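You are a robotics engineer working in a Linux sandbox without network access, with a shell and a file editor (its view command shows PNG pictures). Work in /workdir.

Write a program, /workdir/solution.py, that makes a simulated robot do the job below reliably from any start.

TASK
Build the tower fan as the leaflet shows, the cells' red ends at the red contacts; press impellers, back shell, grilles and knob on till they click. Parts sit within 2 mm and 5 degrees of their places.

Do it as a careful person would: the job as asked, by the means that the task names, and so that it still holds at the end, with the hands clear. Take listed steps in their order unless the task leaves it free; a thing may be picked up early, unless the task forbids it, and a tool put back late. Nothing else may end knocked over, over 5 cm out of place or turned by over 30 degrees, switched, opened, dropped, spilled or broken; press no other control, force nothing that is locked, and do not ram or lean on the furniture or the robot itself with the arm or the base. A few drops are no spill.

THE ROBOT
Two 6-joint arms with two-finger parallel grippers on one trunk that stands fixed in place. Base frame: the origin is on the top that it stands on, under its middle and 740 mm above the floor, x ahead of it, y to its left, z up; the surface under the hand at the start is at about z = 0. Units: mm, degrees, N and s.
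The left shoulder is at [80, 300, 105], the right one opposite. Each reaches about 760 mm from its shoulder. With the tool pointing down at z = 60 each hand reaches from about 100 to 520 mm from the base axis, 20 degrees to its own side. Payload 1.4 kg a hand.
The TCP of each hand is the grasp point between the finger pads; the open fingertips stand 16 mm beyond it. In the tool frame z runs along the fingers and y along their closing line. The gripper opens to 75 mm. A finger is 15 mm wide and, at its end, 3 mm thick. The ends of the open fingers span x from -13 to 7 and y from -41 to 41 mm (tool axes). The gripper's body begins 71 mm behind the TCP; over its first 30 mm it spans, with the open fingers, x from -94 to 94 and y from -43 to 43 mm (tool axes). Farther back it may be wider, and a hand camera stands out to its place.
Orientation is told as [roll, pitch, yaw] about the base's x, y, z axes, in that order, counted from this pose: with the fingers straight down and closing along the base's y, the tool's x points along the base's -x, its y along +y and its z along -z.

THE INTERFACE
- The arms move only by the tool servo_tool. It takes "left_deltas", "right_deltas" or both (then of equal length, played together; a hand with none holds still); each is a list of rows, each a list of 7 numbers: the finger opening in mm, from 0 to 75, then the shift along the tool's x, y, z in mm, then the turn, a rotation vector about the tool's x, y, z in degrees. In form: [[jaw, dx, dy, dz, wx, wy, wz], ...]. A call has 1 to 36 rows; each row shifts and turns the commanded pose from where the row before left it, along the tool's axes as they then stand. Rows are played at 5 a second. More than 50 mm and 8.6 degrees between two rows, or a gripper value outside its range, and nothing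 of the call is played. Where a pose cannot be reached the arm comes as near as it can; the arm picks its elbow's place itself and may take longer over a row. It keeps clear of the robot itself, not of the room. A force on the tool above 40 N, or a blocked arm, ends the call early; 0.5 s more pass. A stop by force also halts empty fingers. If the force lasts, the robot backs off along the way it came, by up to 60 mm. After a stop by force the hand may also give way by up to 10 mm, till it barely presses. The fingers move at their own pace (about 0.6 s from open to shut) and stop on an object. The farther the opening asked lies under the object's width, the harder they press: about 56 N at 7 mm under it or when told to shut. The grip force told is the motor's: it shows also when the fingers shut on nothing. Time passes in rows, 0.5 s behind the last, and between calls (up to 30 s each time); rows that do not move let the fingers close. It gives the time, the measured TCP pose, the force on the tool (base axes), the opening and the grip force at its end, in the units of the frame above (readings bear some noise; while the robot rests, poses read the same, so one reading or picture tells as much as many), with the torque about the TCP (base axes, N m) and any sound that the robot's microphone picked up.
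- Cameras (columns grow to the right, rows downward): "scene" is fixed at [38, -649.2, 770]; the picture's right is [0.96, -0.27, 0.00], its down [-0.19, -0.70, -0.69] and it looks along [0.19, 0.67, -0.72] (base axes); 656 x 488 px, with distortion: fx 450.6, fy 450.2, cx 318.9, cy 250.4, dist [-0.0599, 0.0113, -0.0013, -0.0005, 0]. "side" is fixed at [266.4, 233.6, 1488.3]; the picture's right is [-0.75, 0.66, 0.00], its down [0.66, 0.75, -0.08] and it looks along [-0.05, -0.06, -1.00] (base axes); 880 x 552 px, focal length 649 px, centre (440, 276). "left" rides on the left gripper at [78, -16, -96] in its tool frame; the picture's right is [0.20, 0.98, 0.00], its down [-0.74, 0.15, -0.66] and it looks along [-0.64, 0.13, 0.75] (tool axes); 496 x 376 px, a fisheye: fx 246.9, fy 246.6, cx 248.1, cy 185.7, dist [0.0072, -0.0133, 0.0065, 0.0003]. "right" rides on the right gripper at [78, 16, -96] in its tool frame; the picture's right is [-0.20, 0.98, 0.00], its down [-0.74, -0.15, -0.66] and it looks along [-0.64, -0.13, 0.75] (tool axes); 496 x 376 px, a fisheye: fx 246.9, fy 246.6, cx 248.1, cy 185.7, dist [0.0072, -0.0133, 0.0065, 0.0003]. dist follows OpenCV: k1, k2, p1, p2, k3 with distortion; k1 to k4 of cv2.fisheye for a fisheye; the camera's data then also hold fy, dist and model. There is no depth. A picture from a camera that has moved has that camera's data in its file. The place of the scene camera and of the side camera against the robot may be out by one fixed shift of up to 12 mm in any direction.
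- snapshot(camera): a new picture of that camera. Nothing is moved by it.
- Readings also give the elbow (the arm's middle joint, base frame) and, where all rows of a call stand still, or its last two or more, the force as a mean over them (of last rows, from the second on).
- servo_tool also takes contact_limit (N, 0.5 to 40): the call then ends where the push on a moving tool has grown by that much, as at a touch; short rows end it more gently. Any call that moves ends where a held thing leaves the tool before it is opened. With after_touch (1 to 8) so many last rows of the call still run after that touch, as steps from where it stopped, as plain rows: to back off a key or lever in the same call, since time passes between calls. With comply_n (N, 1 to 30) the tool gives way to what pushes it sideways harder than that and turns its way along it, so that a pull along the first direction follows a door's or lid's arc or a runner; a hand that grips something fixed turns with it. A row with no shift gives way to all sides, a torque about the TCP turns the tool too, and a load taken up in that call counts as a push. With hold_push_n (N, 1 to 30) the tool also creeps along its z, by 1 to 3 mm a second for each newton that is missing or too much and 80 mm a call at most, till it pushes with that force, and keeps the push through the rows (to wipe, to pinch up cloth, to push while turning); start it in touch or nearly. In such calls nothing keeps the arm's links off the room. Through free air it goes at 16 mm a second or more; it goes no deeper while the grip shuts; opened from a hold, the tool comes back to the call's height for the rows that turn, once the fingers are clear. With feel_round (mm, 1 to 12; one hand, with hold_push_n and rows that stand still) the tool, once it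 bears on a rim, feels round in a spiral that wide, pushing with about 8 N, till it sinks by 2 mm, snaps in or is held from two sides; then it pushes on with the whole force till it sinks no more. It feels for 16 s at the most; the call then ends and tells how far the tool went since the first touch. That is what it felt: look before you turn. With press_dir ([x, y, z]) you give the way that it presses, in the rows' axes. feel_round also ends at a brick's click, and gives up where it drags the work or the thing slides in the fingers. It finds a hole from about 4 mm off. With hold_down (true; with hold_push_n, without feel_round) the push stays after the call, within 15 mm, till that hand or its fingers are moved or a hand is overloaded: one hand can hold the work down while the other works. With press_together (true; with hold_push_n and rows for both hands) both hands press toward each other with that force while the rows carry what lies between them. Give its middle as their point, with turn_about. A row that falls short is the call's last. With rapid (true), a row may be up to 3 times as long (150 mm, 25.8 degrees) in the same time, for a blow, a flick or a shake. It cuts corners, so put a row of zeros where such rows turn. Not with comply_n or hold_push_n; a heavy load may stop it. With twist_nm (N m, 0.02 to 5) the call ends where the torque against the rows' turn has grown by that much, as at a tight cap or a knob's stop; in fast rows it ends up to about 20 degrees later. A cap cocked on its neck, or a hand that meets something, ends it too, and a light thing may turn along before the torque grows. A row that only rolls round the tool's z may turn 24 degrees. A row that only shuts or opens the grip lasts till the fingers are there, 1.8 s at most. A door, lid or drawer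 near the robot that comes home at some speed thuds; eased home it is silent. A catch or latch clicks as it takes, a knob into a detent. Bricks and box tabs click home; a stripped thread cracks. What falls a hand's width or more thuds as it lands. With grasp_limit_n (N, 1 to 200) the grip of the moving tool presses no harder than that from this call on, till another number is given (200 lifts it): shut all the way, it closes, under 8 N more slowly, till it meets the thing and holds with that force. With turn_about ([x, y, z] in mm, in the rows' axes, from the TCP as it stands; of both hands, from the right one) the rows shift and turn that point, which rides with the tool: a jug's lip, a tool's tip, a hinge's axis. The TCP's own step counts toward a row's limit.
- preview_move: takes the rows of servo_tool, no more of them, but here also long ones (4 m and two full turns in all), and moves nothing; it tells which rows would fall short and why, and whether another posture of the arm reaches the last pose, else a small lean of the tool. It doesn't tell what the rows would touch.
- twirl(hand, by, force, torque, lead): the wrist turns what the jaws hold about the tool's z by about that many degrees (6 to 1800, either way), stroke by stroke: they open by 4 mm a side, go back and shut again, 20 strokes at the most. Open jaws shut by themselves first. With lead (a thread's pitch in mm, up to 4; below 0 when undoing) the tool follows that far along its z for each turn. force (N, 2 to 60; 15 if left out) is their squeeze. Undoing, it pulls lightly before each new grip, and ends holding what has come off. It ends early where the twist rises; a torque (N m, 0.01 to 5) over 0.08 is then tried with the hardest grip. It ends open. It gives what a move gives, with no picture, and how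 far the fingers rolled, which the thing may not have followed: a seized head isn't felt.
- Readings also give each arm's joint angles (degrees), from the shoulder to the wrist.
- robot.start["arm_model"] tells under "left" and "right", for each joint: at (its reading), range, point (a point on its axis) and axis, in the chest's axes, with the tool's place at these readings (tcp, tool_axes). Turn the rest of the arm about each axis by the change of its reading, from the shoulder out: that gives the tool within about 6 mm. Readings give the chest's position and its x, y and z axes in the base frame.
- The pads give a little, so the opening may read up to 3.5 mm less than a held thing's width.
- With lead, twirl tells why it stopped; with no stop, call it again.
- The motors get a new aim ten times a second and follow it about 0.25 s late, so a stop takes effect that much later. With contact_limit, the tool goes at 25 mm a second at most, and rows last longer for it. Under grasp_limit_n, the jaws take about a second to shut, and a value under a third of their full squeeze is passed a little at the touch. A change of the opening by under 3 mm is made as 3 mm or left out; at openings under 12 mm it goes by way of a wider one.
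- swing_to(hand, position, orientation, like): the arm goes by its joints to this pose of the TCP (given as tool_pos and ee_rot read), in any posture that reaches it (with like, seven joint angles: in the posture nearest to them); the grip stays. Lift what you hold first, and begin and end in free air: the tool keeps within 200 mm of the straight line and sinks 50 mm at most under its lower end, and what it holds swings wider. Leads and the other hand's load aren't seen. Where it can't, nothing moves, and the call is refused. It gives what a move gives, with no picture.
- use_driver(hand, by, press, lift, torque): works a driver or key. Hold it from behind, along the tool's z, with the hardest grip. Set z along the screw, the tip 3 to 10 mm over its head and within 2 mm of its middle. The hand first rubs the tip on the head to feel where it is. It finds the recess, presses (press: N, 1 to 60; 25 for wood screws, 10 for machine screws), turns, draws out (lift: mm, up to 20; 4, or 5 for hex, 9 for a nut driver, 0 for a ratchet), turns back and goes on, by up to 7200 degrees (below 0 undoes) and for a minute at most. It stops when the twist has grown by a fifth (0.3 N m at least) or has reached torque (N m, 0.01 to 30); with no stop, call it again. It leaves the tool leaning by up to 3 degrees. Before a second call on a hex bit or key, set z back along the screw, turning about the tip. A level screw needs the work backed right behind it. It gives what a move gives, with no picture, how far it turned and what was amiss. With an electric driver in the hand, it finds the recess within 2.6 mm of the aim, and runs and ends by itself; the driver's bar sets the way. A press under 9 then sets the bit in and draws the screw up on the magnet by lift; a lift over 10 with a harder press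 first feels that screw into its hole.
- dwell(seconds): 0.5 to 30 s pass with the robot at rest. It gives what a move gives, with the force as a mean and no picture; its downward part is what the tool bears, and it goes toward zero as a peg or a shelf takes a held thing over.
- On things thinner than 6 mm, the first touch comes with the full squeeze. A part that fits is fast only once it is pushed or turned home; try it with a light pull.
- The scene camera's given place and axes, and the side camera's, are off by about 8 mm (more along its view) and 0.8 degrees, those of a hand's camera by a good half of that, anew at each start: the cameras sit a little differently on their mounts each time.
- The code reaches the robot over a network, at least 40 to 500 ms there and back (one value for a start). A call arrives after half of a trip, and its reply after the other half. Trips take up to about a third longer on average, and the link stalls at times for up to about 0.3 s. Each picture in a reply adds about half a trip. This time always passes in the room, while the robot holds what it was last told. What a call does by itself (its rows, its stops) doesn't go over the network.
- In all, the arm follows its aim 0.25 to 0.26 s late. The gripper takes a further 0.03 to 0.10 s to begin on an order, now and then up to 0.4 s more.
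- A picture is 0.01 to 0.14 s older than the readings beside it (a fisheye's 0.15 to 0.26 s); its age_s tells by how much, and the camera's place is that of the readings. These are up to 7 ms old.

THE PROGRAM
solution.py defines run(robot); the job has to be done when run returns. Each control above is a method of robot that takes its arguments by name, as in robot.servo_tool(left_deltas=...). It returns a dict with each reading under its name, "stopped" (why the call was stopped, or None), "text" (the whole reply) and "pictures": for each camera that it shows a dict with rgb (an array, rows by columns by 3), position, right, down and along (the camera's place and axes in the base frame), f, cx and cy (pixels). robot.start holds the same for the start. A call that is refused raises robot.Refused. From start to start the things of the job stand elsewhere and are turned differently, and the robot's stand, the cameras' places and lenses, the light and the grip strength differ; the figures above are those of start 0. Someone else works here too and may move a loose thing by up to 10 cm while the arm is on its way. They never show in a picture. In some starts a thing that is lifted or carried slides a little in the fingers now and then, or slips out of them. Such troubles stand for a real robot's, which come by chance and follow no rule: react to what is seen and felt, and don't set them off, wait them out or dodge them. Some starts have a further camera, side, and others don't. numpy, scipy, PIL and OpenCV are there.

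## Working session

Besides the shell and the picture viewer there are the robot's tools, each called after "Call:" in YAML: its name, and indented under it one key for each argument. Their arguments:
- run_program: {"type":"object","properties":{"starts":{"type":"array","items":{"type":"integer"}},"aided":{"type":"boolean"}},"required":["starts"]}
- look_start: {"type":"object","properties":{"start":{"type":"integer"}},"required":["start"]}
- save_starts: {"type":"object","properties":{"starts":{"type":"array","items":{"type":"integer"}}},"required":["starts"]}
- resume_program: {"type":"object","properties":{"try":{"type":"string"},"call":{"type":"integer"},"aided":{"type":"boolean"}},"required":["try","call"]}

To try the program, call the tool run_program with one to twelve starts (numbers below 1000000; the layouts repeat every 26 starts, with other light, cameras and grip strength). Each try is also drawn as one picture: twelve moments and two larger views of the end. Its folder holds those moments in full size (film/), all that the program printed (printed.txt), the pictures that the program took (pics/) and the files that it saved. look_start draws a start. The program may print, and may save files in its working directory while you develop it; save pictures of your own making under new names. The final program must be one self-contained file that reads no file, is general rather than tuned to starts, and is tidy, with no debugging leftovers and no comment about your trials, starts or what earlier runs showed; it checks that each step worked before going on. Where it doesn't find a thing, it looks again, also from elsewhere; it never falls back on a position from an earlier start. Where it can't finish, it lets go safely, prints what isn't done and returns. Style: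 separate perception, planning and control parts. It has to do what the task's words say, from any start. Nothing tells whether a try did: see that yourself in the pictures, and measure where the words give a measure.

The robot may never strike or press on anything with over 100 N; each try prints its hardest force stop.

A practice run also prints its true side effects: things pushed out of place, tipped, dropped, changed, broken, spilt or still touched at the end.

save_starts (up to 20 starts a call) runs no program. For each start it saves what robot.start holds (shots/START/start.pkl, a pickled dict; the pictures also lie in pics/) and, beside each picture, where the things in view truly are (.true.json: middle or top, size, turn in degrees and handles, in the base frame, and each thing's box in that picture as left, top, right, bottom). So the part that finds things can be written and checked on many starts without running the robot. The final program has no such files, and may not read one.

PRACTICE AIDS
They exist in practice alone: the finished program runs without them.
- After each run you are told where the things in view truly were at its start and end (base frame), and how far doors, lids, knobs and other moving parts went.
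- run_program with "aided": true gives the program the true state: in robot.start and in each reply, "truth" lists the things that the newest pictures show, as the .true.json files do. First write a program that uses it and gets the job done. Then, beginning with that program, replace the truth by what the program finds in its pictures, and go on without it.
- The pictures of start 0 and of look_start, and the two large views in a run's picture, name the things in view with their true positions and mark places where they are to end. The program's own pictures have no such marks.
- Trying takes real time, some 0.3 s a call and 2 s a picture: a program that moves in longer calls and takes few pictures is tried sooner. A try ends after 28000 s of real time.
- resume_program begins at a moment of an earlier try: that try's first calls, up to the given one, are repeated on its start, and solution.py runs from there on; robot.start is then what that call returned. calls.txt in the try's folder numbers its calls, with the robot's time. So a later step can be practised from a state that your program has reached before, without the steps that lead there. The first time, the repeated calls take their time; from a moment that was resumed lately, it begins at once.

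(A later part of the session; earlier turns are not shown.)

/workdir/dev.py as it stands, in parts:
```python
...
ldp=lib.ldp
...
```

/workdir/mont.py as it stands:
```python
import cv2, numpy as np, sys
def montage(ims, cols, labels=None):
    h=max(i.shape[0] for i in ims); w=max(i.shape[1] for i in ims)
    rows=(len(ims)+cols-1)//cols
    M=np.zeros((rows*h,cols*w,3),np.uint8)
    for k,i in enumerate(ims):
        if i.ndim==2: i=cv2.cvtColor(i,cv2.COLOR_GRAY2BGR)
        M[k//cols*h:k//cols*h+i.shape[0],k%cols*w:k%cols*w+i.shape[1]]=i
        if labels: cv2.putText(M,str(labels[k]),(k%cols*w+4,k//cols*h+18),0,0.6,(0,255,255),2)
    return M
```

```bash
cd /workdir && cat src/g_find.py src/k_plan.py src/e_fit.py
```

```text
# ===================================================== perception: finding the parts

CRADLE_HEIGHT = 8.0                                     # a cell may lie in a cradle


@functools.lru_cache(24)
def colour_masks(picture):
    """Which pixels have the table's colour, and which that of some part."""
    light = np.log(picture.rgb + 8)
    tone = np.stack([light[..., 1], light[..., 1] - light[..., 0], light[..., 2] - light[..., 1]], -1)
    brown = (picture.hidden == 0) & (abs(tone[..., 1] + 0.15) < 0.15) & (abs(tone[..., 2] + 0.2) < 0.14)
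    table = np.median(tone[brown][::7], 0) if brown.sum() > 3000 else np.array([4.65, -0.13, -0.15])
    bright, green, blue = (tone - table).transpose(2, 0, 1)
    return {'table': (abs(bright) < 0.45) & (abs(green) < 0.1) & (abs(blue) < 0.11),
            'pale': (bright > 0.22) & (blue > 0.02) & (blue < 0.4) & (green > 0) & (green < 0.35),
            'slate': (bright < -0.2) & (abs(green + blue - 0.37) < 0.22) & (abs(green - blue) < 0.2),
            'yellow': (blue < -0.4) & (green < 0.12) & (green > -0.35),
            'lime': (blue < -0.17) & (green > 0.14) & (bright > 0.15),
            'leaf': (green > 0.35) & (blue < 0.05) & (bright < 0.4),
            'blue': green + blue > 0.7}


def from_above(view, colour, places):
    """Which of the places show the colour, and which are in plain sight."""
    points = apply(inv(view.camera), places)
    pixels = view.picture.project(points)
    plain = (view.picture.lookup(view.picture.hidden, pixels) == 0) & (points[..., 2] > 0)
    return view.picture.lookup(colour_masks(view.picture)[colour], pixels) & plain, plain


def grid(centre, half, cell, z):
    steps = cell * np.arange(-round(half / cell), round(half / cell) + 1)
    return np.stack(np.broadcast_arrays(centre[0] + steps[:, None], centre[1] + steps, z), -1)


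def spread_over(values, kernel):
    return cv2.filter2D(values.astype(np.float32), -1, kernel.astype(np.float32), borderType=cv2.BORDER_CONSTANT)


def blue_bars(view):
    """Rough poses of the blue bars of a shell's size in a view, the likeliest first."""
    places, patch = grid(view.camera[:2, 3], 450, 6, 30), grid((0, 0), SHELL_END + 30, 6, 0)
    blue, plain = from_above(view, 'blue', places)
    if blue.sum() < 70:
        return []
    yaws, scores = np.arange(0, 180, 6), []
    for yaw in yaws:
        along, across, _ = abs(patch @ rot((0, 0, yaw))).transpose(2, 0, 1)
        inside, around = (along < SHELL_END) & (across < SHELL_HALF), (along < SHELL_END + 25) & (across < 50)
        scores.append(spread_over(blue, 2.7 * inside - around) - spread_over(plain, 0.7 * inside))
    best, which = np.max(scores, 0), np.argmax(scores, 0)
    bars = []
    while len(bars) < 2 and best.max() > 60:
        at = np.unravel_index(best.argmax(), best.shape)
        bars.append(flat(*places[at][:2], 0, yaws[which[at]]))
        local = apply(inv(bars[-1]), places)
        best[(abs(local[..., 0]) < 2 * SHELL_END) & (abs(local[..., 1]) < 55)] = 0
    return bars


def fit_bar(view, outline_of, guesses, spread=(25, 15, 12, 3, 3, 5)):
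    """The best fit of a shell's outline, starting from each of some rough poses."""
    world = inv(view.camera)
    rough = [fit_outline(view.picture, outline_of, world @ guess, spread, (14, 11, 8, 6, 4, 3), coarseness=3)
             for guess in guesses]
    best = max(rough, key=lambda fit: fit.matched * fit.support)
    return fit_outline(view.picture, outline_of, best.seen_at, spread, (6, 4, 3, 2))


def find_shell(views, outline_of, z, taken=None):
    """A shell's rough pose, from views that may be out by some degrees, or None. It isn't near the pose taken."""
    found = []
    for view in sorted(views, key=lambda view: -colour_masks(view.picture)['blue'].sum()):
        for bar in blue_bars(view):
            if taken is not None and abs((inv(taken) @ bar)[1, 3]) < 45:
                continue
            fit = fit_bar(view, outline_of, [bar @ flat(x, 0, z, yaw) for yaw in (0, 180) for x in (0, -30, 30)])
            if fit.support > 0.8 and fit.shown > 0.3:
                found.append((fit.shown * fit.support ** 8, levelled(view.camera @ fit.seen_at, z)))
                if fit.support > 0.92 and fit.shown > 0.5:
                    return found[-1][1]
    return max(found, key=lambda item: item[0])[1] if found else None


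def sight_front_shell(view, shell, widely):
    """A fit of the empty front shell near its known pose, or None."""
    shifts = itertools.product((0, -25, 25), (0, -20, 20)) if widely else [(0, 0)]
    fit = fit_bar(view, front_outline, [shell @ flat(x, y) for x, y in shifts])
    near = norm((view.camera @ fit.seen_at - shell)[:3, 3]) < (45 if widely else 15)
    return fit if near and fit.support > 0.72 and fit.shown > 0.2 else None


def levelled(frame, z):
    return flat(frame[0, 3], frame[1, 3], z, yaw_of(frame))


def sight(view, kind, guess, doubt, yaws=(0,), hidden=None):
    """The best fit of a part that lies level, within doubt mm of the guess and turned by one of the yaws."""
    picture, world = view.picture, inv(view.camera)
    hidden = picture.hidden if hidden is None else hidden
    if kind is BACK:                                    # its outline fits fairly well when it is one hole out, too
        pitch = WELLS[1] - WELLS[0]
        return fit_bar(view, kind.outline, [guess @ flat(x, 0) for x in (0, -pitch, pitch)], (doubt, doubt, 3, 1, 1, 3))
    reach = doubt * picture.focal[0] / norm((world @ guess)[:3, 3])
    starts = sorted((seek(picture, kind.outline, world @ guess @ flat(0, 0, 0, yaw), reach, hidden) for yaw in yaws),
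                    key=lambda start: -start[0])
    fits = [fit_outline(picture, kind.outline, world @ levelled(view.camera @ start, guess[2, 3]),
                        (doubt, doubt, 1 + doubt / 6, 0.4, 0.4, 8), (5, 4, 3, 2, 2), hidden, start)
            for _, start in starts[:2]]
    return max(fits, key=lambda fit: fit.support)


def blobs(view, colour, inner, outer, z, least):
    """Places where a ring or spot of the colour, with these radii and at that height, stands out."""
    places = grid(view.camera[:2, 3], 340, 3.5, z)
    (coloured, plain), (table, _) = from_above(view, colour, places), from_above(view, 'table', places)
    radius = norm(grid((0, 0), outer + 30, 3.5, 0))
    within, around, beyond = (radius >= inner) & (radius <= outer), abs(radius - outer - 14) < 4, radius > outer + 16

    def share(mask, kernel):
        return spread_over(mask, kernel) / (spread_over(plain, kernel) + 0.05 * kernel.sum())

    likely = (spread_over(plain, within) > 0.6 * within.sum()) & (share(table, beyond) > 0.15)
    score = cv2.GaussianBlur((share(coloured, within) - 1.2 * share(coloured, around)) * likely, (0, 0), 0.7)
    return places[(score > least) & (score >= cv2.dilate(score, (radius < outer + 6).astype(np.uint8))), :2]


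# Kinds that look alike from afar, and the inner radius, outer radius, height and least contrast of their spot.
SPOTS = [((MOTOR, DUCT, GRILLE), 14, 25, 22, 0.17), ((KNOB,), 0, 11, 12, 0.5), ((IMPELLER,), 0, 16, 7, 0.35),
         ((CELL,), 0, 16, 12, 0.25), ((BOARD,), 0, 20, 1, 0.2)]


def detect(view, kinds):
    """The small parts of these kinds that a view shows plainly, as (kind, pose, merit)."""
    found = []
    for alike, *spot in SPOTS:
        if not set(alike) & set(kinds):
            continue
        for x, y in blobs(view, alike[0].colour, *spot):
            tries = [(kind, sight(view, kind, flat(x, y, CRADLE_HEIGHT / 2 * (kind is CELL)), 12,
                                  np.arange(0, kind.period or 1, 10))) for kind in alike]
            kind, fit = max(tries, key=lambda tried: tried[1].support)
            seen = view.camera @ fit.seen_at
            if kind in kinds and fit.support > 0.7 and fit.shown > 0.6 and abs(seen[2, 3]) < 12 and tilt_of(seen) < 3:
                found.append((kind, seen, fit.support ** 3 * fit.shown * 200 / norm(fit.seen_at[:3, 3])))
    return found


# ============================================================== planning: motions

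def between(start, end, step=5.0):
    count = max(1, math.ceil(abs(end - start).max() / step))
    return [start + (end - start) * part / count for part in range(1, count + 1)]


def raised(tool, height):
    return pose((0, 0, height)) @ tool


def foot_of(rig):
    return ARM_BASE[:2] * (1, rig.side)


def leaning(rig, tool, lean):
    """The pose with the fingers leaning away from the arm's base."""
    away = tool[:2, 3] - foot_of(rig)
    out = tool.copy()
    out[:3, :3] = rot(np.array([away[1], -away[0], 0]) / norm(away) * lean) @ tool[:3, :3]
    return out


def reach(rig, tool, margin=3.0):
    """Link angles for a pose of the tool, or None if they come too near the joints' ends."""
    angles = rig.solve(tool)
    return angles if angles is not None and joint_margin(angles - rig.offset) >= margin else None


def stance(rig, tool, margin=3.0):
    """Link angles that bring the TCP to its place, with the tool leaning outward no more than it must."""
    for lean in range(0, 66, 2):
        angles = reach(rig, leaning(rig, tool, lean), margin)
        if angles is not None:
            return angles
    return None


def straight(rig, start, end, step):
    """Link angles along a straight way between two poses of the tool."""
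    twist = twist_of(inv(start) @ end)
    count = max(1, math.ceil(norm(twist[:3]) / step))
    path = [stance(rig, moved(start, twist * part / count), 1.5) for part in range(1, count + 1)]
    if any(angles is None for angles in path):
        raise Trouble('a straight move is out of reach')
    return path


def lifted(rig, angles, height):
    """The angles with the shoulder turned back till the TCP is at least so high."""
    angles = angles.copy()
    for _ in range(3):
        tool = rig.tool(angles)
        if tool[2, 3] > height - 1:
            break
        angles[1] -= (height - tool[2, 3]) / max(norm(tool[:2, 3] - foot_of(rig)) - SHOULDER, 150) / RAD
    return angles


def balls(points, radius):
    """Rows (x, y, z, radius)."""
    points = np.array(points, float)
    return np.hstack([points, np.broadcast_to(radius, len(points))[:, None]])


def carried(frame, rows):
    return balls(apply(frame, rows[:, :3]), rows[:, 3])


MAST = balls(np.linspace((0, 0, 80), (-164, 0, 547), 16), 27)


@functools.lru_cache(64)
def hand_balls(side, jaw):
    """Balls that fill a hand, in the tool's frame; without the fingers if jaw is None."""
    rows = [balls([(x, y, z) for x in (-96, -46, 4) for y in (-42, 0, 42) for z in (-71, -125)], 0),
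            balls([(85, -17 * side, -106), (-44, 0, -140)], (19, 33))]
    if jaw is not None:
        front = np.array([[5, 2, 17], [7, 4.3, 0], [7, 6.5, -14], [7, 15, -35], [7, 24, -58]])
        back = np.array([[-8, 1, 16], [-22, 2, 0], [-40, 5, -14], [-70, 14, -34], [-96, 22, -50]])
        corners = np.vstack([front, back, (front + back) / 2, back[3:] * (1, 0, 1)])
        rows += [balls(finger(corners, jaw, way), 0) for way in (-1, 1)]
    return np.vstack(rows)


def load_balls(kind, held):
    """Points round the underside of a held part, in the tool's frame."""
    rims = np.vstack([ring(radius, 0, 1.05 * radius, ANY, x, y)[:, :3] for x, y, radius, _ in kind.bodies])
    return balls(apply(held, rims), 0)


def link_balls(side, q):
    """Balls that fill the upper arm, those that fill the rest up to the wrist, and the tool's pose."""
    (_, shoulder, elbow, knuckle, wrist, _), axes, tool = chain(side, q)
    crest = elbow + 0.24 * (knuckle - elbow) @ rot(76 * axes[1])
    upper = balls(np.linspace(shoulder, elbow, 6), (53, 45, 45, 45, 45, 50))
    rest = balls([*np.linspace(crest, knuckle, 5), wrist, wrist + 62 * side * axes[4]], (42, 36, 36, 36, 42, 35, 40))
    return upper, rest, tool


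def gap_to_posts(rows, posts):
    aside = norm(rows[:, None, :2] - posts[:, :2]) - posts[:, 2]
    return (corner_distance(aside, rows[:, 2:3] - posts[:, 3]) - rows[:, 3:]).min(initial=99)


def gap_to_balls(rows, others):
    return (norm(rows[:, None, :3] - others[:, :3]) - rows[:, 3:] - others[:, 3]).min()


FOLDED = np.array([-12.0, 112, 80])                     # shoulder, elbow and wrist with the hand drawn in
TRAVEL_HEIGHT = 58.0                                    # over the tallest loose part


def parking(world, side):
    """Joint readings with the arm folded, and swung outward as far as there is room, and the balls that fill it."""
    for swing in range(-60, 1, 10):
        q = np.array([swing, *FOLDED, 90, 0])
        *links, tool = link_balls(side, q)
        rows = np.vstack([*links, carried(tool, hand_balls(side, 75))])
        if (world.headroom(rows[:, :3]) - rows[:, 3]).min() > 40:
            break
    return q, rows


class Space:
    """The room that an arm has while the other one is parked."""

    def __init__(self, world, rig, without=None):
        self.world, self.rig = world, rig
        self.posts = world.posts(without)
        self.robot = np.vstack([MAST, parking(world, -rig.side)[1]])

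    def from_robot(self, rows, upper, rest):
        return min(gap_to_balls(rows, upper), gap_to_posts(rows, FIXTURES),
                   gap_to_balls(np.vstack([rows, rest]), self.robot))

    def room(self, angles, hand):
        """How far the arm stays from anything, with the balls hand in its tool's frame; below 0 if it is inside.

        The robot keeps clear of itself by its readings, so its own parts have to be clear by those as well.
        """
        rig = self.rig
        *links, tool = link_balls(rig.side, angles - rig.offset)
        as_read = self.from_robot(carried(tool, hand), *links)
        *links, tool = link_balls(rig.side, angles)
        own = min(as_read, self.from_robot(carried(tool, hand), *links))
        rows = np.vstack([carried(rig.base @ tool @ rig.fingers, hand), carried(rig.base, np.vstack(links)[2:])])
        near = self.posts[norm(self.posts[:, :2] - tool[:2, 3]) < 230]
        to_walls = (self.world.headroom(rows[:, :3]) - rows[:, 3]).min()
        return min(own - 3, gap_to_posts(rows[rows[:, 2] < 110], near), to_walls - 6)


def routes(space, start, goal, hand, step):
    """Paths of link angles, a step apart, from start to goal. They keep the arm and the balls hand clear."""
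    def room(path):
        return min(space.room(angles, hand) for angles in path)

    def drawn_in(angles, share):
        return np.concatenate([angles[:1], angles[1:4] + share * (FOLDED - angles[1:4]), angles[4:]])

    enough, tight = min(16, room([start]) - 1, room([goal]) - 1), []
    for share, extra in itertools.product((0, 0.4, 0.8), (0, 25, 50, 80)):
        height = TRAVEL_HEIGHT + hand[:, 2].max() + extra
        corners = [lifted(space.rig, drawn_in(angles, share), height) for angles in (start, goal)]
        path = [lifted(space.rig, angles, height) for angles in between(*corners, step)]
        path = between(start, corners[0], step) + path + between(corners[1], goal, 0.75 * step)
        lack = enough - room(path)
        if lack <= 0:
            yield path
        else:
            tight.append((lack, path))
    yield from (path for _, path in sorted(tight, key=lambda found: found[0])[:2])


def shell_views(world, rig):
    """Link angles for a few close views of the front shell, from different sides."""
    along = np.clip(apply(inv(world.shell), (*foot_of(rig), 0))[0], -100, 100)
    for spin, shift, height in ((70, 60, 115), (20, 0, 100), (-40, 60, 105), (-85, 0, 100)):
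        away = apply(world.shell, (along + shift * rig.side, 0, 0))[:2] - foot_of(rig)
        place = foot_of(rig) + away * min(1, 440 / norm(away))
        yield stance(rig, flat(*place, height, bearing(away) + spin * rig.side) @ DOWN)


def best_view(world, rigs):
    """The rig and link angles for the view that shows most of what is in doubt."""
    places, best = MAP[::2, ::2], (-1, None, None)
    weak = sum(norm(MAP - part.pose[:3, 3]) < 50 for part in world.loose if part.merit < 0.45)
    doubt = (world.doubt * (1 + 10 * weak))[::2, ::2] * (world.inside(places) > 10)
    doubt *= norm(places[..., None, :2] - FIXTURES[:, :2]).min(2) > 55
    for rig in rigs:
        space, picture = Space(world, rig), next(view.picture for view in reversed(world.views) if view.rig is rig)
        for heading, away, spin in itertools.product(range(-120, 121, 20), range(200, 501, 100), range(-100, 101, 50)):
            angles = stance(rig, flat(*foot_of(rig), 125, heading) @ flat(away, 0, 0, spin) @ DOWN, 6)
            if angles is not None and space.room(angles, hand_balls(rig.side, 0)) > 25:
                tool = rig.tool(angles)
                gain = (doubt * in_view(picture, tool @ rig.mount, places)).sum() * (world.blame(rig, tool) < 0.5)
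                best = max(best, (gain, rig, angles), key=lambda found: found[0])
    return best[1:]


# ============================================================ perception: fitting

class Fit:
    """A thing's pose in the camera's frame, and how well the picture bears it out."""

    def __init__(self, seen_at, information, matched, shown, total):
        self.seen_at, self.information, self.matched = seen_at, information, matched
        self.support = matched / max(shown, 1)
        self.shown = shown / max(total, 1)


def outline_for(outline_of, seen_at, coarseness=1.0):
    eye = inv(seen_at)[:3, 3]
    return outline_of(eye, coarseness * max(1.0, norm(eye) / 120))


def fit_outline(picture, outline_of, expected, spread, reaches, hidden=None, start=None, coarseness=1.0):
    """Fits a thing that is expected at a pose in the camera's frame, give or take a twist of the size spread.

    Blur moves all edges a little toward their darker sides; that shift is fitted along with the pose.
    """
    hidden = picture.hidden if hidden is None else hidden
    seen_at = expected if start is None else start
    prior = np.diag(1 / np.square([*spread, 0.15]))
    for count, reach in enumerate(reaches):
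        if count % 3 == 0:
            outline = outline_for(outline_of, seen_at, coarseness)
        offset, strength, slope = match_outline(picture, outline, seen_at, reach, hidden)
        slope = np.hstack([slope, np.ones((len(slope), 1))])
        pull, step = prior @ np.append(twist_of(inv(seen_at) @ expected), 0), np.zeros(7)
        for _ in range(2):
            weight = 0.25 * edge_weights(offset - slope @ step, strength, reach)
            information = slope.T @ (slope * weight[:, None])
            step = np.linalg.solve(information + prior, slope.T @ (weight * offset) + pull)
        seen_at = moved(seen_at, step[:6])
    matched = np.sum((abs(offset - slope @ step) < 0.85) & (strength > 2.5))
    shared = information[6, :6]
    information = information[:6, :6] - np.outer(shared, shared) / (information[6, 6] + prior[6, 6])
    return Fit(seen_at, information, matched, len(offset), len(outline))


def closing_in(reach):
    """Search widths in pixels, from reach down to the finest."""
    return [max(2, round(reach * 0.72 ** step)) for step in range(3 + round(math.log(reach / 2) / 0.33))]


def seek(picture, outline_of, seen_at, reach, hidden):
    """Shifts a pose across the view, by up to reach pixels, till its outline lies on edges. Gives a score, too."""
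    outline = placed(seen_at, outline_for(outline_of, seen_at, 2.0))
    pixels = picture.project(outline[:, :3])
    along = picture.project(outline[:, :3] + 0.01 * outline[:, 3:6]) - pixels
    across = 2 * along[:, ::-1] * (1, -1) / (norm(along)[:, None] + 1e-9)
    steps = 2.0 * np.arange(-math.ceil(reach / 2), math.ceil(reach / 2) + 1)
    shifts = np.stack(np.meshgrid(steps, steps), -1).reshape(-1, 1, 2)
    change = (picture.sample(pixels + shifts + across) - picture.sample(pixels + shifts - across)) * outline[:, 6:]
    scores = (np.clip(change.sum(2) / 20, -0.5, 1) * (picture.lookup(hidden, pixels + shifts) == 0)).mean(1)
    middle = outline[:, :3].mean(0)
    there = picture.rays(picture.project(middle) + shifts[scores.argmax(), 0]) * norm(middle)
    return scores.max(), pose(there - middle) @ seen_at


# A finger's corners, with y counted outward from its pad: the tip, then up its outer edge, and up its back edge.
FINGER_FRONT = np.array([[4.8, 0, 16.2], [6.4, 1.8, 13.6], [7.0, 6.4, -13.5], [7.4, 23.2, -54.6], [4.5, 23.4, -61.8]])
FINGER_BACK = np.array([[-56.0, 1.7, -43.4], [-8.2, -0.4, 14.1], [4.8, 0, 16.2]])


def finger(corners, jaw, side):
    return (corners + (0, jaw / 2, 0)) * (1, side, 1)


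def finger_outline(jaw):
    edges = [FINGER_FRONT, FINGER_BACK] if jaw > 60 else [FINGER_FRONT]
    return np.vstack([polyline(finger(corners, jaw, side), 2, np.multiply(RED, side))
                      for side in (-1, 1) for corners in edges])


def hide_hand(picture, mount):
    """Marks what the hand itself covers in the picture."""
    tool = inv(mount)
    for side in (-1, 1):
        tip = np.vstack([FINGER_FRONT[:3], FINGER_BACK[1:], (-31, 0, -16)])
        root = np.vstack([FINGER_FRONT[2:], (-31, 0, -16), (-80, 0, -68), (-60, 20, -68), (8, 23, -68), (8, 0, -68)])
        for corners in (tip, root):
            picture.cover(picture.hidden, apply(tool, finger(corners, picture.jaw, side)), 2)
    plate = [(x, y, z) for x, z in ((7, -69), (7, -95), (-40, -69)) for y in np.linspace(-52, 52, 5)]
    picture.cover(picture.hidden, apply(tool, plate), 3)


def fit_mount(pictures, nominal):
    """Where the camera sits on the tool, from the fingers' outlines. Gives the pose and its information matrix."""
    prior = np.diag(1 / np.square([4, 4, 7, 0.5, 0.5, 0.5]))
    best = (-1, nominal, prior)
    for depth in (0, -8, 8):
        mount = moved(nominal, (0, 0, depth, 0, 0, 0))
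        for reach in [20] + closing_in(20):
            information, pull, matched = prior.copy(), prior @ twist_of(inv(mount) @ nominal), 0
            for picture in pictures:
                offset, strength, slope = match_outline(picture, finger_outline(picture.jaw), inv(mount), reach,
                                                        picture.hidden)
                weight = edge_weights(offset, strength, reach) * 0.1 / len(pictures)
                slope = -slope @ adjoint(mount)
                information += slope.T @ (slope * weight[:, None])
                pull += slope.T @ (weight * offset)
                matched += np.sum((abs(offset) < 0.7) & (strength > 2.5))
            mount = moved(mount, np.linalg.solve(information, pull))
        best = max(best, (matched, mount, information), key=lambda found: found[0])
    return best[1:]
```

```bash
cd /workdir && cat ex.py && cat dev.py && cat bk3.py && ls runs/027_start131 | head -30 && grep -n "^22[0-6]\b" runs/027_start131/calls.txt | cut -c1-300
```

```text
# dev: logging wrappers
from dev import *
import fan,os,io,traceback
cv2.setNumThreads(0)
LIMIT=[3000]; LOG=[]; CALLS=[]; TAG=['']; ROB=[None]
class Spy:
    def __init__(s,robot): s.r=robot; s.start=robot.start; s.Refused=robot.Refused; s.n=0; s.last=robot.start; s.truth=robot.start.get('truth',[]); ROB[0]=s
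    def __getattr__(s,name):
        f=getattr(s.r,name)
        def g(**k):
            if s.last.get('t',0)>s.start.get('t',0)+LIMIT[0]: raise SystemError('cutoff')
            try: r=f(**k)
            except s.Refused as e: note('  REFUSED',name,str(e)[:200]); raise
            s.n+=1
            if name=='preview_move':
                if any('fall short' in q for q in r): note('  PREVIEW',s.n,TAG[0],r['text'][:260].replace('\n',' '))
                return r
            if 't' in r and name!='preview_move': s.last=r
            if r.get('truth'): s.truth=r['truth']
            if r.get('stopped') or any('reach' in q for q in r): note('  STOP',s.n,name,{a:b for a,b in r.items() if a=='t' or not(a.startswith(('left_','right_','chest')) or a in('pictures','truth','text'))})
            if r.get('heard'): note('    heard',r['heard'],s.n)
            CALLS.append(dict(n=s.n,name=name,tag=TAG[0],rows=len(k.get('left_deltas') or k.get('right_deltas') or []),reply={a:b for a,b in r.items() if a not in('pictures','truth','text')})); return r
        return g
def snapshot(self):
    s=self.robot.snapshot(camera=self.hand); data=s['pictures'][self.hand]
    v=View(Picture(data,self.width),self.rig,self.q,self.way)
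    LOG.append(dict(h=self.hand,tag=TAG[0],pic={k:x for k,x in data.items() if k!='rgb'},jaw=self.width,q=self.q,way=self.way,truth=self.robot.truth,t=self.reply['t'],n=self.robot.n,load=self.load and (self.load.part.kind.name,self.load.gripped.copy(),self.load.held.copy()))); return v
Arm.snapshot=snapshot
_send=Arm.send
def send(self,aims,jaw=None,**k):
    try: _send(self,aims,jaw,**k)
    finally: CALLS[-1].update(h=self.hand,aim=aims[-1],q=self.q,way=self.way,bias=self.bias.copy(),tool=self.tool)
Arm.send=send
F=[None]
def fmt(x):
    if isinstance(x,(float,np.floating)): return '%.2f'%x
    if isinstance(x,np.ndarray): return '['+' '.join('%.1f'%v for v in x.ravel())+']'
    return x
def note(*a):
    if F[0] is None: F[0]=open('notes.txt','w')
    print(*map(fmt,a),file=F[0],flush=True)
fan.print=lambda *a: note('PRINT',*a)
def save(B,**k): pickle.dump(dict(log=LOG,calls=CALLS,rigs={a.hand:a.rig for a in B.arms},shell=B.world.shell,built=[(p.kind.name,p.pose) for p in B.world.built],**k),open('log.pkl','wb'))
def truth_near(kind,p):
    c=[t for t in ROB[0].truth if kind.name in t['name']]
    return min(c,key=lambda t:norm(np.array(t['centre'][:2])-p[:2])) if c else None
def tfmt(t,T): return t and f"{fmt(apply(inv(T),t['centre']))} z{t['foot_top_z']} tilt {t['tilt']} yaw {t['yaw']}"
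class Pk(pickle.Pickler):
    def persistent_id(s,o):
        if isinstance(o,Spy): return 'robot'
        if isinstance(o,Kind): return o.name
class Up(pickle.Unpickler):
    def persistent_load(s,i): return s.robot if i=='robot' else {k.name:k for k in KIT}[i]
def checkpoint(B):
    robot=ROB[0]; B.arms[0].relax(); V=B.world.views; B.world.views=[[v for v in V if v.rig is r][-1] for r in B.rigs]
    with open('ck_%d_%.2f.pkl'%(robot.n,robot.last['t']),'wb') as f: Pk(f).dump((B.__dict__,robot.n,robot.last['left_tool_pos'],robot.last['right_tool_pos']))
    B.world.views=V
def restore(B):
    robot=ROB[0]
    if robot.start.get('t',1)==0: return False
    for f in sorted(glob.glob('/workdir/runs/*/ck_*_%.2f.pkl'%robot.start['t']),reverse=True):
        u=Up(open(f,'rb')); u.robot=robot; d,n,p,p2=u.load()
        if norm(np.subtract(p,robot.start['left_tool_pos']))+norm(np.subtract(p2,robot.start['right_tool_pos']))<1: B.__dict__.update(d); robot.n=n; note('restored',f); return True
    raise Exception('no checkpoint %s'%robot.start['t'])
def wrap_(cls,name,after=None,before=None):
    f=getattr(cls,name)
    def g(self,*a,**k):
        n=ROB[0].n; old=TAG[0]; TAG[0]=name
        try:
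            pre=before and before(self,*a,**k); r=f(self,*a,**k)
        finally: TAG[0]=old
        if after: after(self,r,ROB[0].n-n,pre,*a,**k)
        return r
    setattr(cls,name,g)
def force(arm): return np.array(arm.reply[arm.hand+'_ft_force'])
_survey=Workplace.survey
def survey(B):
    if not restore(B):
        _survey(B); W=B.world
        note('SURVEY',ROB[0].last['t'],twist_of(W.shell),'n',ROB[0].n,{k.name:len(W.of_kind(k))-n for k,n in KIT.items() if len(W.of_kind(k))!=n},'cpu %.0f'%time.process_time())
Workplace.survey=survey
_plan=fan.plan_next
def plan_(W,rigs,kind):
    p=_plan(W,rigs,kind)
    if p: note(kind.name.upper(),'LR'[p.take.rig.side<0],p.part.pose[:3,3],'->','seat' if p.seated else 'table',p.frame[:2,3],'yaw',p.take.yaw,p.put.yaw,'lean',p.take.lean,'roll',p.take.roll,p.take.shift if any(p.take.shift) else '','ease %.0f'%p.ease,'ck',ROB[0].n,'t %.0f'%ROB[0].last['t'])
    return p
fan.plan_next=plan_
STOPAT=[None]
def _adv(B,k):
    if STOPAT[0] and k.name in STOPAT[0]: raise SystemError('cutoff')
    checkpoint(B)
wrap_(Builder,'advance',before=_adv)
wrap_(Workplace,'search',lambda B,r,n,p,k: n and note('SEARCH',k.name,n,'calls'))
wrap_(Builder,'aim_at',lambda B,r,n,p,v,part,g,pl,d: note('  seen',r[0][:3,3],'truth',tfmt(truth_near(part.kind,r[0][:3,3]),levelled(r[0],0))))
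wrap_(Arm,'lower',lambda a,r,n,p,T,s: note('  lower',n,(a.tool-T)[:3,3],force(a)))
wrap_(Arm,'settle',lambda a,r,n,p,T: note('  settle',n,twist_of(inv(T)@a.tool)))
wrap_(Arm,'trim',lambda a,r,n,p,h,f,sp,s: note('   trim',n,p,a.miss(h,f,sp)),lambda a,h,f,sp,s: a.miss(h,f,sp))
wrap_(Arm,'press',lambda a,r,n,p,f: note('   press',f,'dz',(a.tool@a.load.held)[2,3]-p,force(a)),lambda a,f:(a.tool@a.load.held)[2,3])
LAST={}
def keep(name):
    f=getattr(fan,name)
    def g(*a,**k): LAST[name]=f(*a,**k); return LAST[name]
    setattr(fan,name,g)
for nm in('fit_outline','fit_held','fit_assembly'): keep(nm)
wrap_(Builder,'sight_load',lambda B,r,n,p,a,v: note('   load',ROB[0].n,'w',a.width,LAST['fit_held'].support,LAST['fit_held'].shown,twist_of(inv(a.load.gripped)@a.load.held)))
wrap_(Builder,'sight_assembly',lambda B,r,n,p,a,v: note('   asm',LAST['fit_assembly'].support,LAST['fit_assembly'].matched,twist_of(inv(B.world.shell)@v.camera@LAST['fit_assembly'].seen_at),'' if r else 'UNSEEN'))
wrap_(Builder,'sink',lambda B,r,n,p,a,T,*x: note('  sink',n,'h',r,p,twist_of(inv(T@a.load.held)@a.tool@a.load.held),force(a)),lambda B,a,T,*x: ((a.tool-T)@a.load.held)[2,3])
for nm in('press_home','take','put_down','insert','line_up','hover','check_seated','recover','let_go'): wrap_(Builder,nm)
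_sits=fan.sits
def sits_(view,shell,part,built):
    r=_sits(view,shell,part,built); f=LAST['fit_outline']
    note('  DONE' if r else '  ASKEW',f.support,f.shown,twist_of(inv(shell@part.pose)@view.camera@f.seen_at),tfmt(truth_near(part.kind,(shell@part.pose)[:3,3]),BB[0].world.shell@part.pose)); return r
fan.sits=sits_
_init=Builder.__init__; BB=[None]
def init(B,robot): _init(B,robot); BB[0]=B
Builder.__init__=init
wrap_(Workplace,'look_further',lambda B,r,n,p: note('  further',n,[k.name for k in KIT if B.world.lacks(k)]))
_clear=Builder.clear
def clear(B,arm):
    try: _clear(B,arm)
    except Trouble as t: note('PRINT clear:',str(t)); raise
Builder.clear=clear
wrap_(Arm,'grips',lambda a,r,n,p,w: r or note('PRINT no grip',w,[c['reply'].get(a.hand+'_grip_width') for c in CALLS[-3:]]))
def dev_run(robot):
    try: fan.run(Spy(robot))
    except Exception: note(traceback.format_exc()); print('crash')
    finally: note('END t',ROB[0].last['t'],'calls',ROB[0].n,'pics',len(LOG),'cpu %.0f'%time.process_time()); save(BB[0])
# practice only: lets go of parts on the way, to try the recovery
DROP={}; DONE_=set(); RNG=[None]
_follow=Arm.follow
def follow(a,path,*x,**k):
    if DROP and a.load and TAG[0]=='insert' and len(path)>5 and not x[2:] and len(x)==2 and (a.load.part.kind,len(BB[0].world.built)) not in DONE_:
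        kind=a.load.part.kind; DONE_.add((kind,len(BB[0].world.built)))
        if RNG[0] is None: RNG[0]=np.random.default_rng(int(abs(ROB[0].start['left_tool_pos'][2]*1e3+ROB[0].start['right_tool_pos'][0]*77)))
        if RNG[0].random()<DROP.get(kind.name,0):
            rows=a.rows_to(a.aims_for(path))[:33]; cut=1+int(RNG[0].random()**1.5*.75*len(rows)); rows=rows[:cut+3]
            for r in rows[cut:]: r[0]=min(75,a.width+14)
            before=ROB[0].truth
            a.reply=a.robot.servo_tool(**{a.hand+'_deltas':rows+[[min(75,a.width+14)]+[0]*6]})
            a.reply=a.robot.servo_tool(**{a.hand+'_deltas':[[0]*7]*4}); a.aim=read_tool(a.reply,a.hand); a.aim_here()
            a.robot.snapshot(camera='scene'); tr=ROB[0].truth
            known=[p.pose[:3,3] for p in BB[0].world.of_kind(kind)]+[(BB[0].world.shell@p.pose)[:3,3] for p in BB[0].world.built if p.kind is kind]
            note('PRINT DROP',kind.name,'row',cut,'tcp',a.tool[:3,3],'w',a.width,[(t['centre'],t['tilt']) for t in tr if kind.name in t['name'] and all(norm(np.subtract(t['centre'],p)[:2])>12 for p in known)])
            raise Trouble('dropped')
    _follow(a,path,*x,**k)
Arm.follow=follow
from fan import *; import lib,pickle,glob,time,sys
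from mont import montage
np.set_printoptions(precision=2,suppress=True,linewidth=170)
KS=[0,1,3,5,6,9,11,14,16,18,21,23]
ldp=lib.ldp
def NOM(h): s=SIDES[h]; return flat(78,-16*s,-96,90-11.6*s)@pose(turn=(-41,0,0))
def show(P,items=(),s=2,box=None,gain=1.3,mask=None):
    im=np.clip(P.rgb[:,:,::-1]*gain,0,255).astype(np.uint8)
    if mask is not None: im[mask>0,1]//=2
    x0,y0,x1,y1=box if box is not None else (0,0,496,376)
    im=cv2.warpAffine(im,np.array([[s,0,(.5-x0)*s-.5],[0,s,(.5-y0)*s-.5]],float),(int((x1-x0)*s),int((y1-y0)*s)),flags=cv2.INTER_CUBIC)
    for it in items:
        T,O=it[:2]; col=it[2] if len(it)>2 else (0,0,255)
        if callable(O): e=inv(T)[:3,3]; O=O(e,max(1,norm(e)/120))
        for u in (P.project(apply(T,O[:,:3]))+.5-(x0,y0))*s-.5:
            if abs(u).max()<3000: cv2.circle(im,(int(u[0]*16),int(u[1]*16)),6 if s>2 else 1,col,-1,cv2.LINE_AA,4)
    return im
def crop(P,T,items,r=45,s=4,c=(0,0,10),**k):
    u=P.project(apply(T,c)); return show(P,items,s,(u[0]-r,u[1]-r,u[0]+r,u[1]+r),**k)
def out(ims,cols,lab=None,f='a'): cv2.imwrite(f'/workdir/v/{f}.png',montage(ims,cols,lab))
def scan(k,run='009'):
    D=ldp(f'runs/{run}_start{k}/scan.pkl'); rigs={h:Rig(SIDES[h],np.array([.5,25,75,81,89.3,.7])) for h in SIDES}; V=[]; way={}
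    for d in D:
        h=d['h']; way[h]=np.where(abs(d['dir'])>1.5,np.sign(d['dir']),way.get(h,0))
        V.append(View(Picture(d['pic'],d['r'][h+'_grip_width']),rigs[h],read_joints(d['r'],h),way[h]))
    for r in rigs.values():
        Ps=[v.picture for v in V if v.rig is r]; r.learn_mount([Ps[i] for i in (0,3,7,7)])
        for P in Ps: hide_hand(P,r.mount)
    return rigs,V[:12],D[0]['r']['truth']
def picfiles(k,run): return sorted((f for f in glob.glob(f'runs/{run}_start{k}/pics/*.png') if '/000_' not in f and 'scene' not in f),key=lambda f:int(f.split('/')[-1].split('_')[0]))
def load(k,run='010',fresh=True):
    D=ldp(f'runs/{run}_start{k}/log.pkl'); rigs={h:Rig(SIDES[h],np.array([.5,25,75,81,89.3,.7])) for h in SIDES} if fresh else D['rigs']; V=[]
    fs=picfiles(k,run)[-len(D['log']):]
    for l in D['log']:
        if 'rgb' not in l['pic']: l['pic']['rgb']=cv2.imread(fs[len(V)])[:,:,::-1]
        v=View(Picture(l['pic'],l['jaw']),rigs[l['h']],l['q'],l['way']); v.tag=l['tag']; v.truth=l.get('truth'); v.h=l['h']; v.t=l['t']; v.n=l.get('n'); v.load=l.get('load'); V.append(v)
    for h,r in rigs.items():
        if fresh: r.learn_mount([v.picture for v in V if v.h==h][:5])
    for v in V: hide_hand(v.picture,v.rig.mount)
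    return rigs,V,D
def mapim(W,truth=(),s=4):
    im=np.where(W.table[...,None],(90,120,150),(40,40,40)).astype(np.uint8); im[W.headroom<=0]=(220,220,220)
    im=cv2.resize(im[::-1,::-1].copy(),None,fx=s,fy=s,interpolation=cv2.INTER_NEAREST)
    px=lambda x,y:(int((MAP.shape[1]-.5-(y-MAP[0,0,1])/MAP_CELL)*s),int((MAP.shape[0]-.5-(x-MAP[0,0,0])/MAP_CELL)*s))
    for x,y,r,t in W.obstacles(): cv2.circle(im,px(x,y),int(r/MAP_CELL*s),(0,255,0),1)
    for t in truth: cv2.circle(im,px(*t['centre'][:2]),3,(0,0,255),-1)
    return im
def ck(k,run,n=None):
    import ex
    fs=sorted(glob.glob(f'runs/{run}_start{k}/ck_*.pkl'),key=lambda f:int(f.split('ck_')[1].split('_')[0]))
    f=fs[0] if n is None else [f for f in fs if int(f.split('ck_')[1].split('_')[0])<=n][-1]
    u=ex.Up(open(f,'rb')); u.robot=None; return u.load()[0]
def mpx(x,y,s=4): return (int((MAP.shape[1]-.5-(y-MAP[0,0,1])/MAP_CELL)*s),int((MAP.shape[0]-.5-(x-MAP[0,0,0])/MAP_CELL)*s))
from dev import *
import re
KD={k.name:k for k in KIT}; run=sys.argv[1]
for k in sys.argv[2].split(','):
    rigs,V,D=load(k,run,False); S=D['shell']; B=[Part(KD[n],p) for n,p in D['built']]; B=B[:[p.kind for p in B].index(BACK)] if any(p.kind is BACK for p in B) else B
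    L=open(f'runs/{run}_start{k}/notes.txt').read(); L=L[L.index('BACK SHELL'):]; L=L[:L.index('GRILLE')] if 'GRILLE' in L else L
    print('==',k,re.findall(r'BACK SHELL (.).*seat.*yaw (\d+ \d+ lean \d+)',L))
    byn={v.n:v for v in V}; last=None
    for l in L.split('\n'):
        if l.startswith('   load'): last=int(l.split()[1]); 
        if l.startswith('  sink') and float(l.split()[3])<5.5: print('  ',l.strip()[5:])
        if l.startswith('   load') and byn[last].tag in('press_home',):
            v=byn[last]; hs=fit_held(v.picture,BACK,v.rig.mount,v.load[1]).seen_at
            f=fit_assembly(v,S,B,hiding(v.picture,BACK,hs),True); print('        pic',last,twist_of(inv(f.seen_at)@hs).round(1))
        if 'heard' in l: print('        SNAP')
calls.txt
ck_137_244.10.pkl
ck_67_152.10.pkl
ck_93_190.30.pkl
film
film.png
log.pkl
notes.txt
pics
printed.txt
solution.py
220:220 402.8 s swing_to
221:221 404.2 s preview_move
222:222 412.1 s servo_tool
223:223 415.4 s servo_tool
224:224 416.2 s swing_to
225:225 419.2 s swing_to
226:226 419.4 s preview_move
```

```bash
cd /workdir && cat src/b_kin.py src/f_rig.py && cat sol_dev.py
```

```text
# ===================================================================== kinematics

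DOWN = np.diag([-1.0, 1.0, -1.0, 1.0])                  # the tool with its fingers straight down
ARM_BASE = np.array([60.0, 300.0, 105.0])               # of the left arm; the right one is its mirror image
SHOULDER, UPPER_ARM, FOREARM, FOREARM_BEND, WRIST = 20.0, 264.0, 252.24, 103.76, 74.0
TCP_FROM_WRIST = np.array([44.0, 0.0, 166.3])
JOINT_LOW = np.array([-148.0, -88, 36, -88, 2, -118])   # the elbow is kept from stretching out
JOINT_HIGH = np.array([173.0, 118, 175, 88, 178, 118])


def chain(side, q):
    """A point on each joint's axis, the axes, and the tool's pose."""
    swing = rot((0, 0, -side * q[0]))
    ahead, across, up = swing.T
    lean, rise = q[1] * RAD, (FOREARM_BEND - q[1] - q[2]) * RAD
    base = ARM_BASE * (1, side, 1)
    shoulder = base + SHOULDER * ahead
    elbow = shoulder + UPPER_ARM * (math.sin(lean) * ahead + math.cos(lean) * up)
    knuckle = elbow + FOREARM * (math.cos(rise) * ahead + math.sin(rise) * up)
    pitched = swing @ rot((0, q[1] + q[2] + q[3] - 180, 0))
    wrist = knuckle - WRIST * pitched[:, 2]
    tool = np.eye(4)
    tool[:3, :3] = pitched @ rot((side * (q[4] - 90), 0, 0)) @ rot((0, 0, side * q[5])) @ DOWN[:3, :3]
    tool[:3, 3] = wrist + tool[:3, :3] @ TCP_FROM_WRIST
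    points = np.array([base, shoulder, elbow, knuckle, wrist, wrist])
    axes = np.array([-side * up, across, across, across, side * pitched[:, 0], -side * tool[:3, 2]])
    return points, axes, tool


def forward(side, q):
    return chain(side, q)[2]


def jacobian(side, q, at):
    """Shift of the point `at` and turn of the tool, in base axes, for a degree of each joint."""
    points, axes, _ = chain(side, q)
    return np.vstack([np.cross(axes, at - points).T * RAD, axes.T])


def inverse(side, tool):
    """The joint angles for a pose of the tool, or None beyond the arm's length."""
    wrist = tool[:3, 3] - tool[:3, :3] @ TCP_FROM_WRIST - ARM_BASE * (1, side, 1)
    heading = math.atan2(wrist[1], wrist[0]) / RAD
    m = rot((0, 0, -heading)) @ tool[:3, :3] @ DOWN[:3, :3]
    pitch, roll, spin = math.atan2(m[0, 2], m[2, 2]), -math.asin(m[1, 2]), math.atan2(m[1, 0], m[1, 1])
    out = math.hypot(wrist[0], wrist[1]) - SHOULDER + WRIST * math.sin(pitch)
    up = wrist[2] + WRIST * math.cos(pitch)
    span = math.hypot(out, up)
    if not 30 < span < UPPER_ARM + FOREARM - 6:
        return None
    lean = math.atan2(out, up) - math.acos((UPPER_ARM ** 2 + span ** 2 - FOREARM ** 2) / (2 * UPPER_ARM * span))
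    rise = math.atan2(up - UPPER_ARM * math.cos(lean), out - UPPER_ARM * math.sin(lean))
    return np.array([-side * heading, lean / RAD, FOREARM_BEND - (lean + rise) / RAD,
                     180 - FOREARM_BEND + (pitch + rise) / RAD, 90 + side * roll / RAD, side * spin / RAD])


def joint_margin(q):
    return -99.0 if q is None else min((q - JOINT_LOW).min(), (JOINT_HIGH - q).min())


def read_tool(reply, hand):
    roll, pitch, yaw = reply[hand + '_ee_rot']
    return flat(*reply[hand + '_tool_pos'], yaw) @ pose(turn=(0, pitch, 0)) @ pose(turn=(roll, 0, 0)) @ DOWN


def read_joints(reply, hand):
    """The joint readings, made finer by the reading of the tool's pose."""
    q = np.delete(np.array(reply[hand + '_joint angles'], float), 2)
    told, model = read_tool(reply, hand), forward(SIDES[hand], q)
    weight = np.repeat([10.0, 25.0], 3)
    miss = np.concatenate([told[:3, 3] - model[:3, 3], rotvec(told @ inv(model))]) * weight
    slope = jacobian(SIDES[hand], q, model[:3, 3]) * weight[:, None]
    return q + np.linalg.solve(slope.T @ slope + np.eye(6) * 800, slope.T @ miss)


# ======================================================= perception: self-calibration

class Rig:
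    """Turns an arm's readings into true poses of its tool and camera.

    Its unknowns are, six each: the joints' offsets, their play, and small errors in the poses of the arm's base,
    of the fingers on the wrist, and of the camera on the tool.
    """
    EXPECTED = np.array([0, 0.7, 0, 0, 0, 0] + [0.15, 0.05, 0.02, 0.06, 0.12, 0.09] + [0, 0, -2, 0, -0.9, 0]
                        + [1, 0.4, -2.9, 0, 0, 0] + [0] * 6)
    SPREAD = np.array([1, 1, 1, 3, 3, 3] + [0.03] * 6 + [15, 15, 6, 0.3, 0.3, 0.2]
                      + [1, 1, 1.5, 0.3, 0.3, 0.1] + [4] * 6)

    def __init__(self, side, home):
        """The readings of the TCP's place are nearly true at the joint angles home."""
        self.side = side
        self.values = self.EXPECTED.copy()
        self.seen_mount = flat(78, -16 * side, -96, 90 - 11.6 * side) @ pose(turn=(-41, 0, 0))
        self.adjust(0)
        at_home = adjoint(inv(forward(side, home)))[:3] @ self.camera_slope(home, np.zeros(6))
        at_home[:, 24:] = 0
        self.prior = np.diag(1 / self.SPREAD ** 2) + at_home.T @ at_home / 1.5 ** 2

    def learn_mount(self, pictures):
        self.seen_mount, self.prior[24:, 24:] = fit_mount(pictures, self.seen_mount)
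        self.adjust(0)

    def adjust(self, change):
        self.values = self.values + change
        self.offset, self.play = self.values[:6], self.values[6:12]
        foot = pose(ARM_BASE * (1, self.side, 1))
        self.base = moved(foot, self.values[12:18]) @ inv(foot)
        self.fingers = moved(np.eye(4), self.values[18:24])
        self.mount = moved(self.seen_mount, self.values[24:])

    def angles(self, q, way):
        """The links' angles, for readings q and the way (-1 to 1) that each joint last turned."""
        return q + self.offset - self.play * way

    def tool(self, angles):
        return self.base @ forward(self.side, angles) @ self.fingers

    def solve(self, tool):
        return inverse(self.side, inv(self.base) @ tool @ inv(self.fingers))

    def camera(self, q, way):
        return self.tool(self.angles(q, way)) @ self.mount

    def camera_slope(self, q, way):
        """The camera's twist, in the base frame, for a unit of each unknown."""
        angles = self.angles(q, way)
        joints, tool = jacobian(self.side, angles, np.zeros(3)), self.tool(angles)
        return np.hstack([joints, -joints * way, adjoint(pose(ARM_BASE * (1, self.side, 1))), adjoint(tool),
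                          adjoint(tool @ self.mount)])


def calibrate(rigs, places, sightings, rounds):
    """Adjusts the rigs, and the level poses of the things in places, to the sightings (view, thing, fit)."""
    size = len(Rig.SPREAD)
    first = {rig: size * n for n, rig in enumerate(rigs)}
    first.update({thing: size * len(rigs) + 3 * n for n, thing in enumerate(places)})
    total = size * len(rigs) + 3 * len(places)
    floor = np.diag(np.square([0.25] * 3 + [0.12] * 3))
    for count in range(rounds):
        information, pull = np.eye(total) * 1e-3, np.zeros(total)
        for rig in rigs:
            own = slice(first[rig], first[rig] + size)
            information[own, own] = rig.prior
            pull[own] = rig.prior @ (Rig.EXPECTED - rig.values)
        slopes = {view: (view.camera, view.rig.camera_slope(view.q, view.way)) for view in {s[0] for s in sightings}}
        for view, thing, fit in sightings:
            camera, slope = slopes[view]
            seen = camera @ fit.seen_at
            miss = twist_of(inv(seen) @ places[thing])
            slope = np.hstack([adjoint(inv(seen)) @ slope, -np.eye(6)[:, [0, 1, 5]]])
            weight = np.linalg.solve(np.eye(6) + fit.information @ floor, fit.information)
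            weight /= 1 + miss @ weight @ miss / (12 * 8.0 ** max(0, rounds - count - 2))
            own = np.r_[first[view.rig]:first[view.rig] + size, first[thing]:first[thing] + 3]
            information[np.ix_(own, own)] += slope.T @ weight @ slope
            pull[own] += slope.T @ weight @ miss
        change = np.linalg.solve(information, pull)
        for rig in rigs:
            rig.adjust(change[first[rig]:first[rig] + size])
        for thing in places:
            x, y, yaw = change[first[thing]:first[thing] + 3]
            places[thing] = places[thing] @ flat(x, y, 0, yaw)


class View:
    """A picture, with the readings of the arm that took it."""

    def __init__(self, picture, rig, q, way):
        self.picture, self.rig, self.q, self.way = picture, rig, q, way

    @property
    def camera(self):
        return self.rig.camera(self.q, self.way)


import sys
sys.path.insert(0,"/workdir")
from ex import dev_run as run
```

```bash
cd /workdir && export OMP_NUM_THREADS=1 && grep -n "STOP" -B6 -A4 runs/027_start131/notes.txt | cut -c1-400 | head -40; cat > t.py <<'E'
from dev import *
D=ldp('runs/027_start131/log.pkl')
for c in D['calls']:
    if 215<=c['n']<=232:
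        r=c['reply']
        print(c['n'],c['name'],c['tag'],c['rows'],c.get('h'),'L',r.get('left_joint angles'),r.get('left_tool_pos'),r.get('left_elbow'),r.get('left_ft_force'),'aim',c.get('aim'),r.get('stopped'))
        if c['n']==223: print('   R',r['right_joint angles'],r['right_elbow'],r['right_tool_pos'], r['left_torque'])
E
python3 t.py
```

```text
52-  further 4 ['motor']
53-  further 7 ['motor']
54-  further 7 ['motor']
55-  further 7 ['motor']
56-  further 4 ['motor']
57-  further 5 ['motor']
58:  STOP 223 servo_tool {'stopped': 'stopped in row 14 (left hand): the arm was blocked; the commanded pose is now the measured one', 't': 415.4, "left joints allow a turn about the tool's z of": [180.0, -70.0], 'the left forearm leant on something, up to 10 N': '', 'stops so far': 1, 'stopped in row 14 (left hand)': 'the arm was blocked; the commanded pose is now the measured one'}
59-  further 5 ['motor']
60-  further 7 ['motor']
61-  further 5 ['motor']
62-  further 7 ['motor']
215 swing_to look_further 0 None L [-24.3, 45.5, 0.0, 42.7, 72.1, 89.6, 45.6] [532.0, 477.1, 121.4] [250.2, 385.9, 290.0] [-0.9, -0.6, -0.2] aim None None
217 servo_tool look_further 36 None L [24.7, 29.7, 0.0, 63.7, 79.4, 89.0, -46.0] [434.5, 159.6, 137.0] [196.9, 237.2, 334.0] [0.7, 0.0, 2.9] aim None None
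218 servo_tool look_further 3 left L [24.7, 32.0, 0.0, 63.9, 79.5, 89.0, -46.3] [434.2, 159.8, 120.8] [205.1, 233.0, 329.0] [-1.3, 2.2, 0.4] aim [ 24.97  33.03  64.33  80.03  89.61 -46.59] None
219 snapshot look_further 0 None L None None None None aim None None
220 swing_to look_further 0 None L [24.6, 32.0, 0.0, 64.0, 79.5, 89.0, -46.2] [434.3, 160.0, 120.8] [205.1, 233.0, 329.0] [-0.6, -0.1, -0.1] aim None None
222 servo_tool look_further 36 None L [-50.9, -13.1, 0.0, 108.3, 79.9, 90.8, 17.9] [187.5, 439.0, 156.2] [35.1, 269.0, 362.0] [1.9, 1.7, 2.4] aim None None
223 servo_tool look_further 34 None L [-82.0, -15.9, 0.0, 110.5, 80.6, 91.3, 43.9] [112.4, 479.7, 156.3] [53.1, 247.9, 359.1] [-0.9, 0.5, 0.3] aim None stopped in row 14 (left hand): the arm was blocked; the commanded pose is now the measured one
   R [-60.8, -12.1, 0.0, 112.5, 81.2, 89.8, -0.9] [43.0, -269.0, 363.0] [140.9, -444.7, 139.1] [0.04, 0.01, 0.06]
224 swing_to look_further 0 left L [-82.0, -15.9, 0.0, 110.5, 80.6, 91.3, 43.7] [112.3, 479.6, 156.3] [53.1, 247.9, 359.1] [-0.1, 0.1, 0.3] aim [-132.45  -17.86  119.73   77.54   91.95   88.38] None
225 swing_to look_further 0 None L [-82.0, -15.9, 0.0, 110.5, 80.6, 91.3, 43.7] [112.3, 479.6, 156.3] [53.1, 247.9, 359.1] [-0.1, 0.1, 0.7] aim None None
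227 servo_tool look_further 18 left L [-49.8, -12.0, 0.0, 111.8, 79.7, 90.0, 0.1] [172.7, 433.3, 139.8] [38.1, 273.0, 363.2] [-0.8, 0.7, 2.2] aim [-49.43 -11.52 112.79  79.07  89.17  -0.65] None
228 swing_to look_further 0 None L [-49.8, -12.0, 0.0, 111.9, 79.7, 90.0, -0.1] [172.6, 433.3, 139.7] [38.1, 273.0, 363.2] [-1.3, 0.9, 2.7] aim None None
230 servo_tool look_further 20 right L [-49.8, -11.9, 0.0, 111.9, 79.7, 90.0, -0.1] [172.5, 433.0, 139.4] [38.0, 274.0, 363.0] [-1.1, -0.1, 1.8] aim [-89.5  -17.53 119.01  74.98  92.97 -88.88] None
231 snapshot look_further 0 None L None None None None aim None None
232 swing_to look_further 0 None L [-49.7, -11.9, 0.0, 112.0, 79.7, 90.0, -0.1] [172.5, 432.9, 139.1] [38.0, 274.0, 363.0] [-0.3, 0.4, 1.9] aim None None
```

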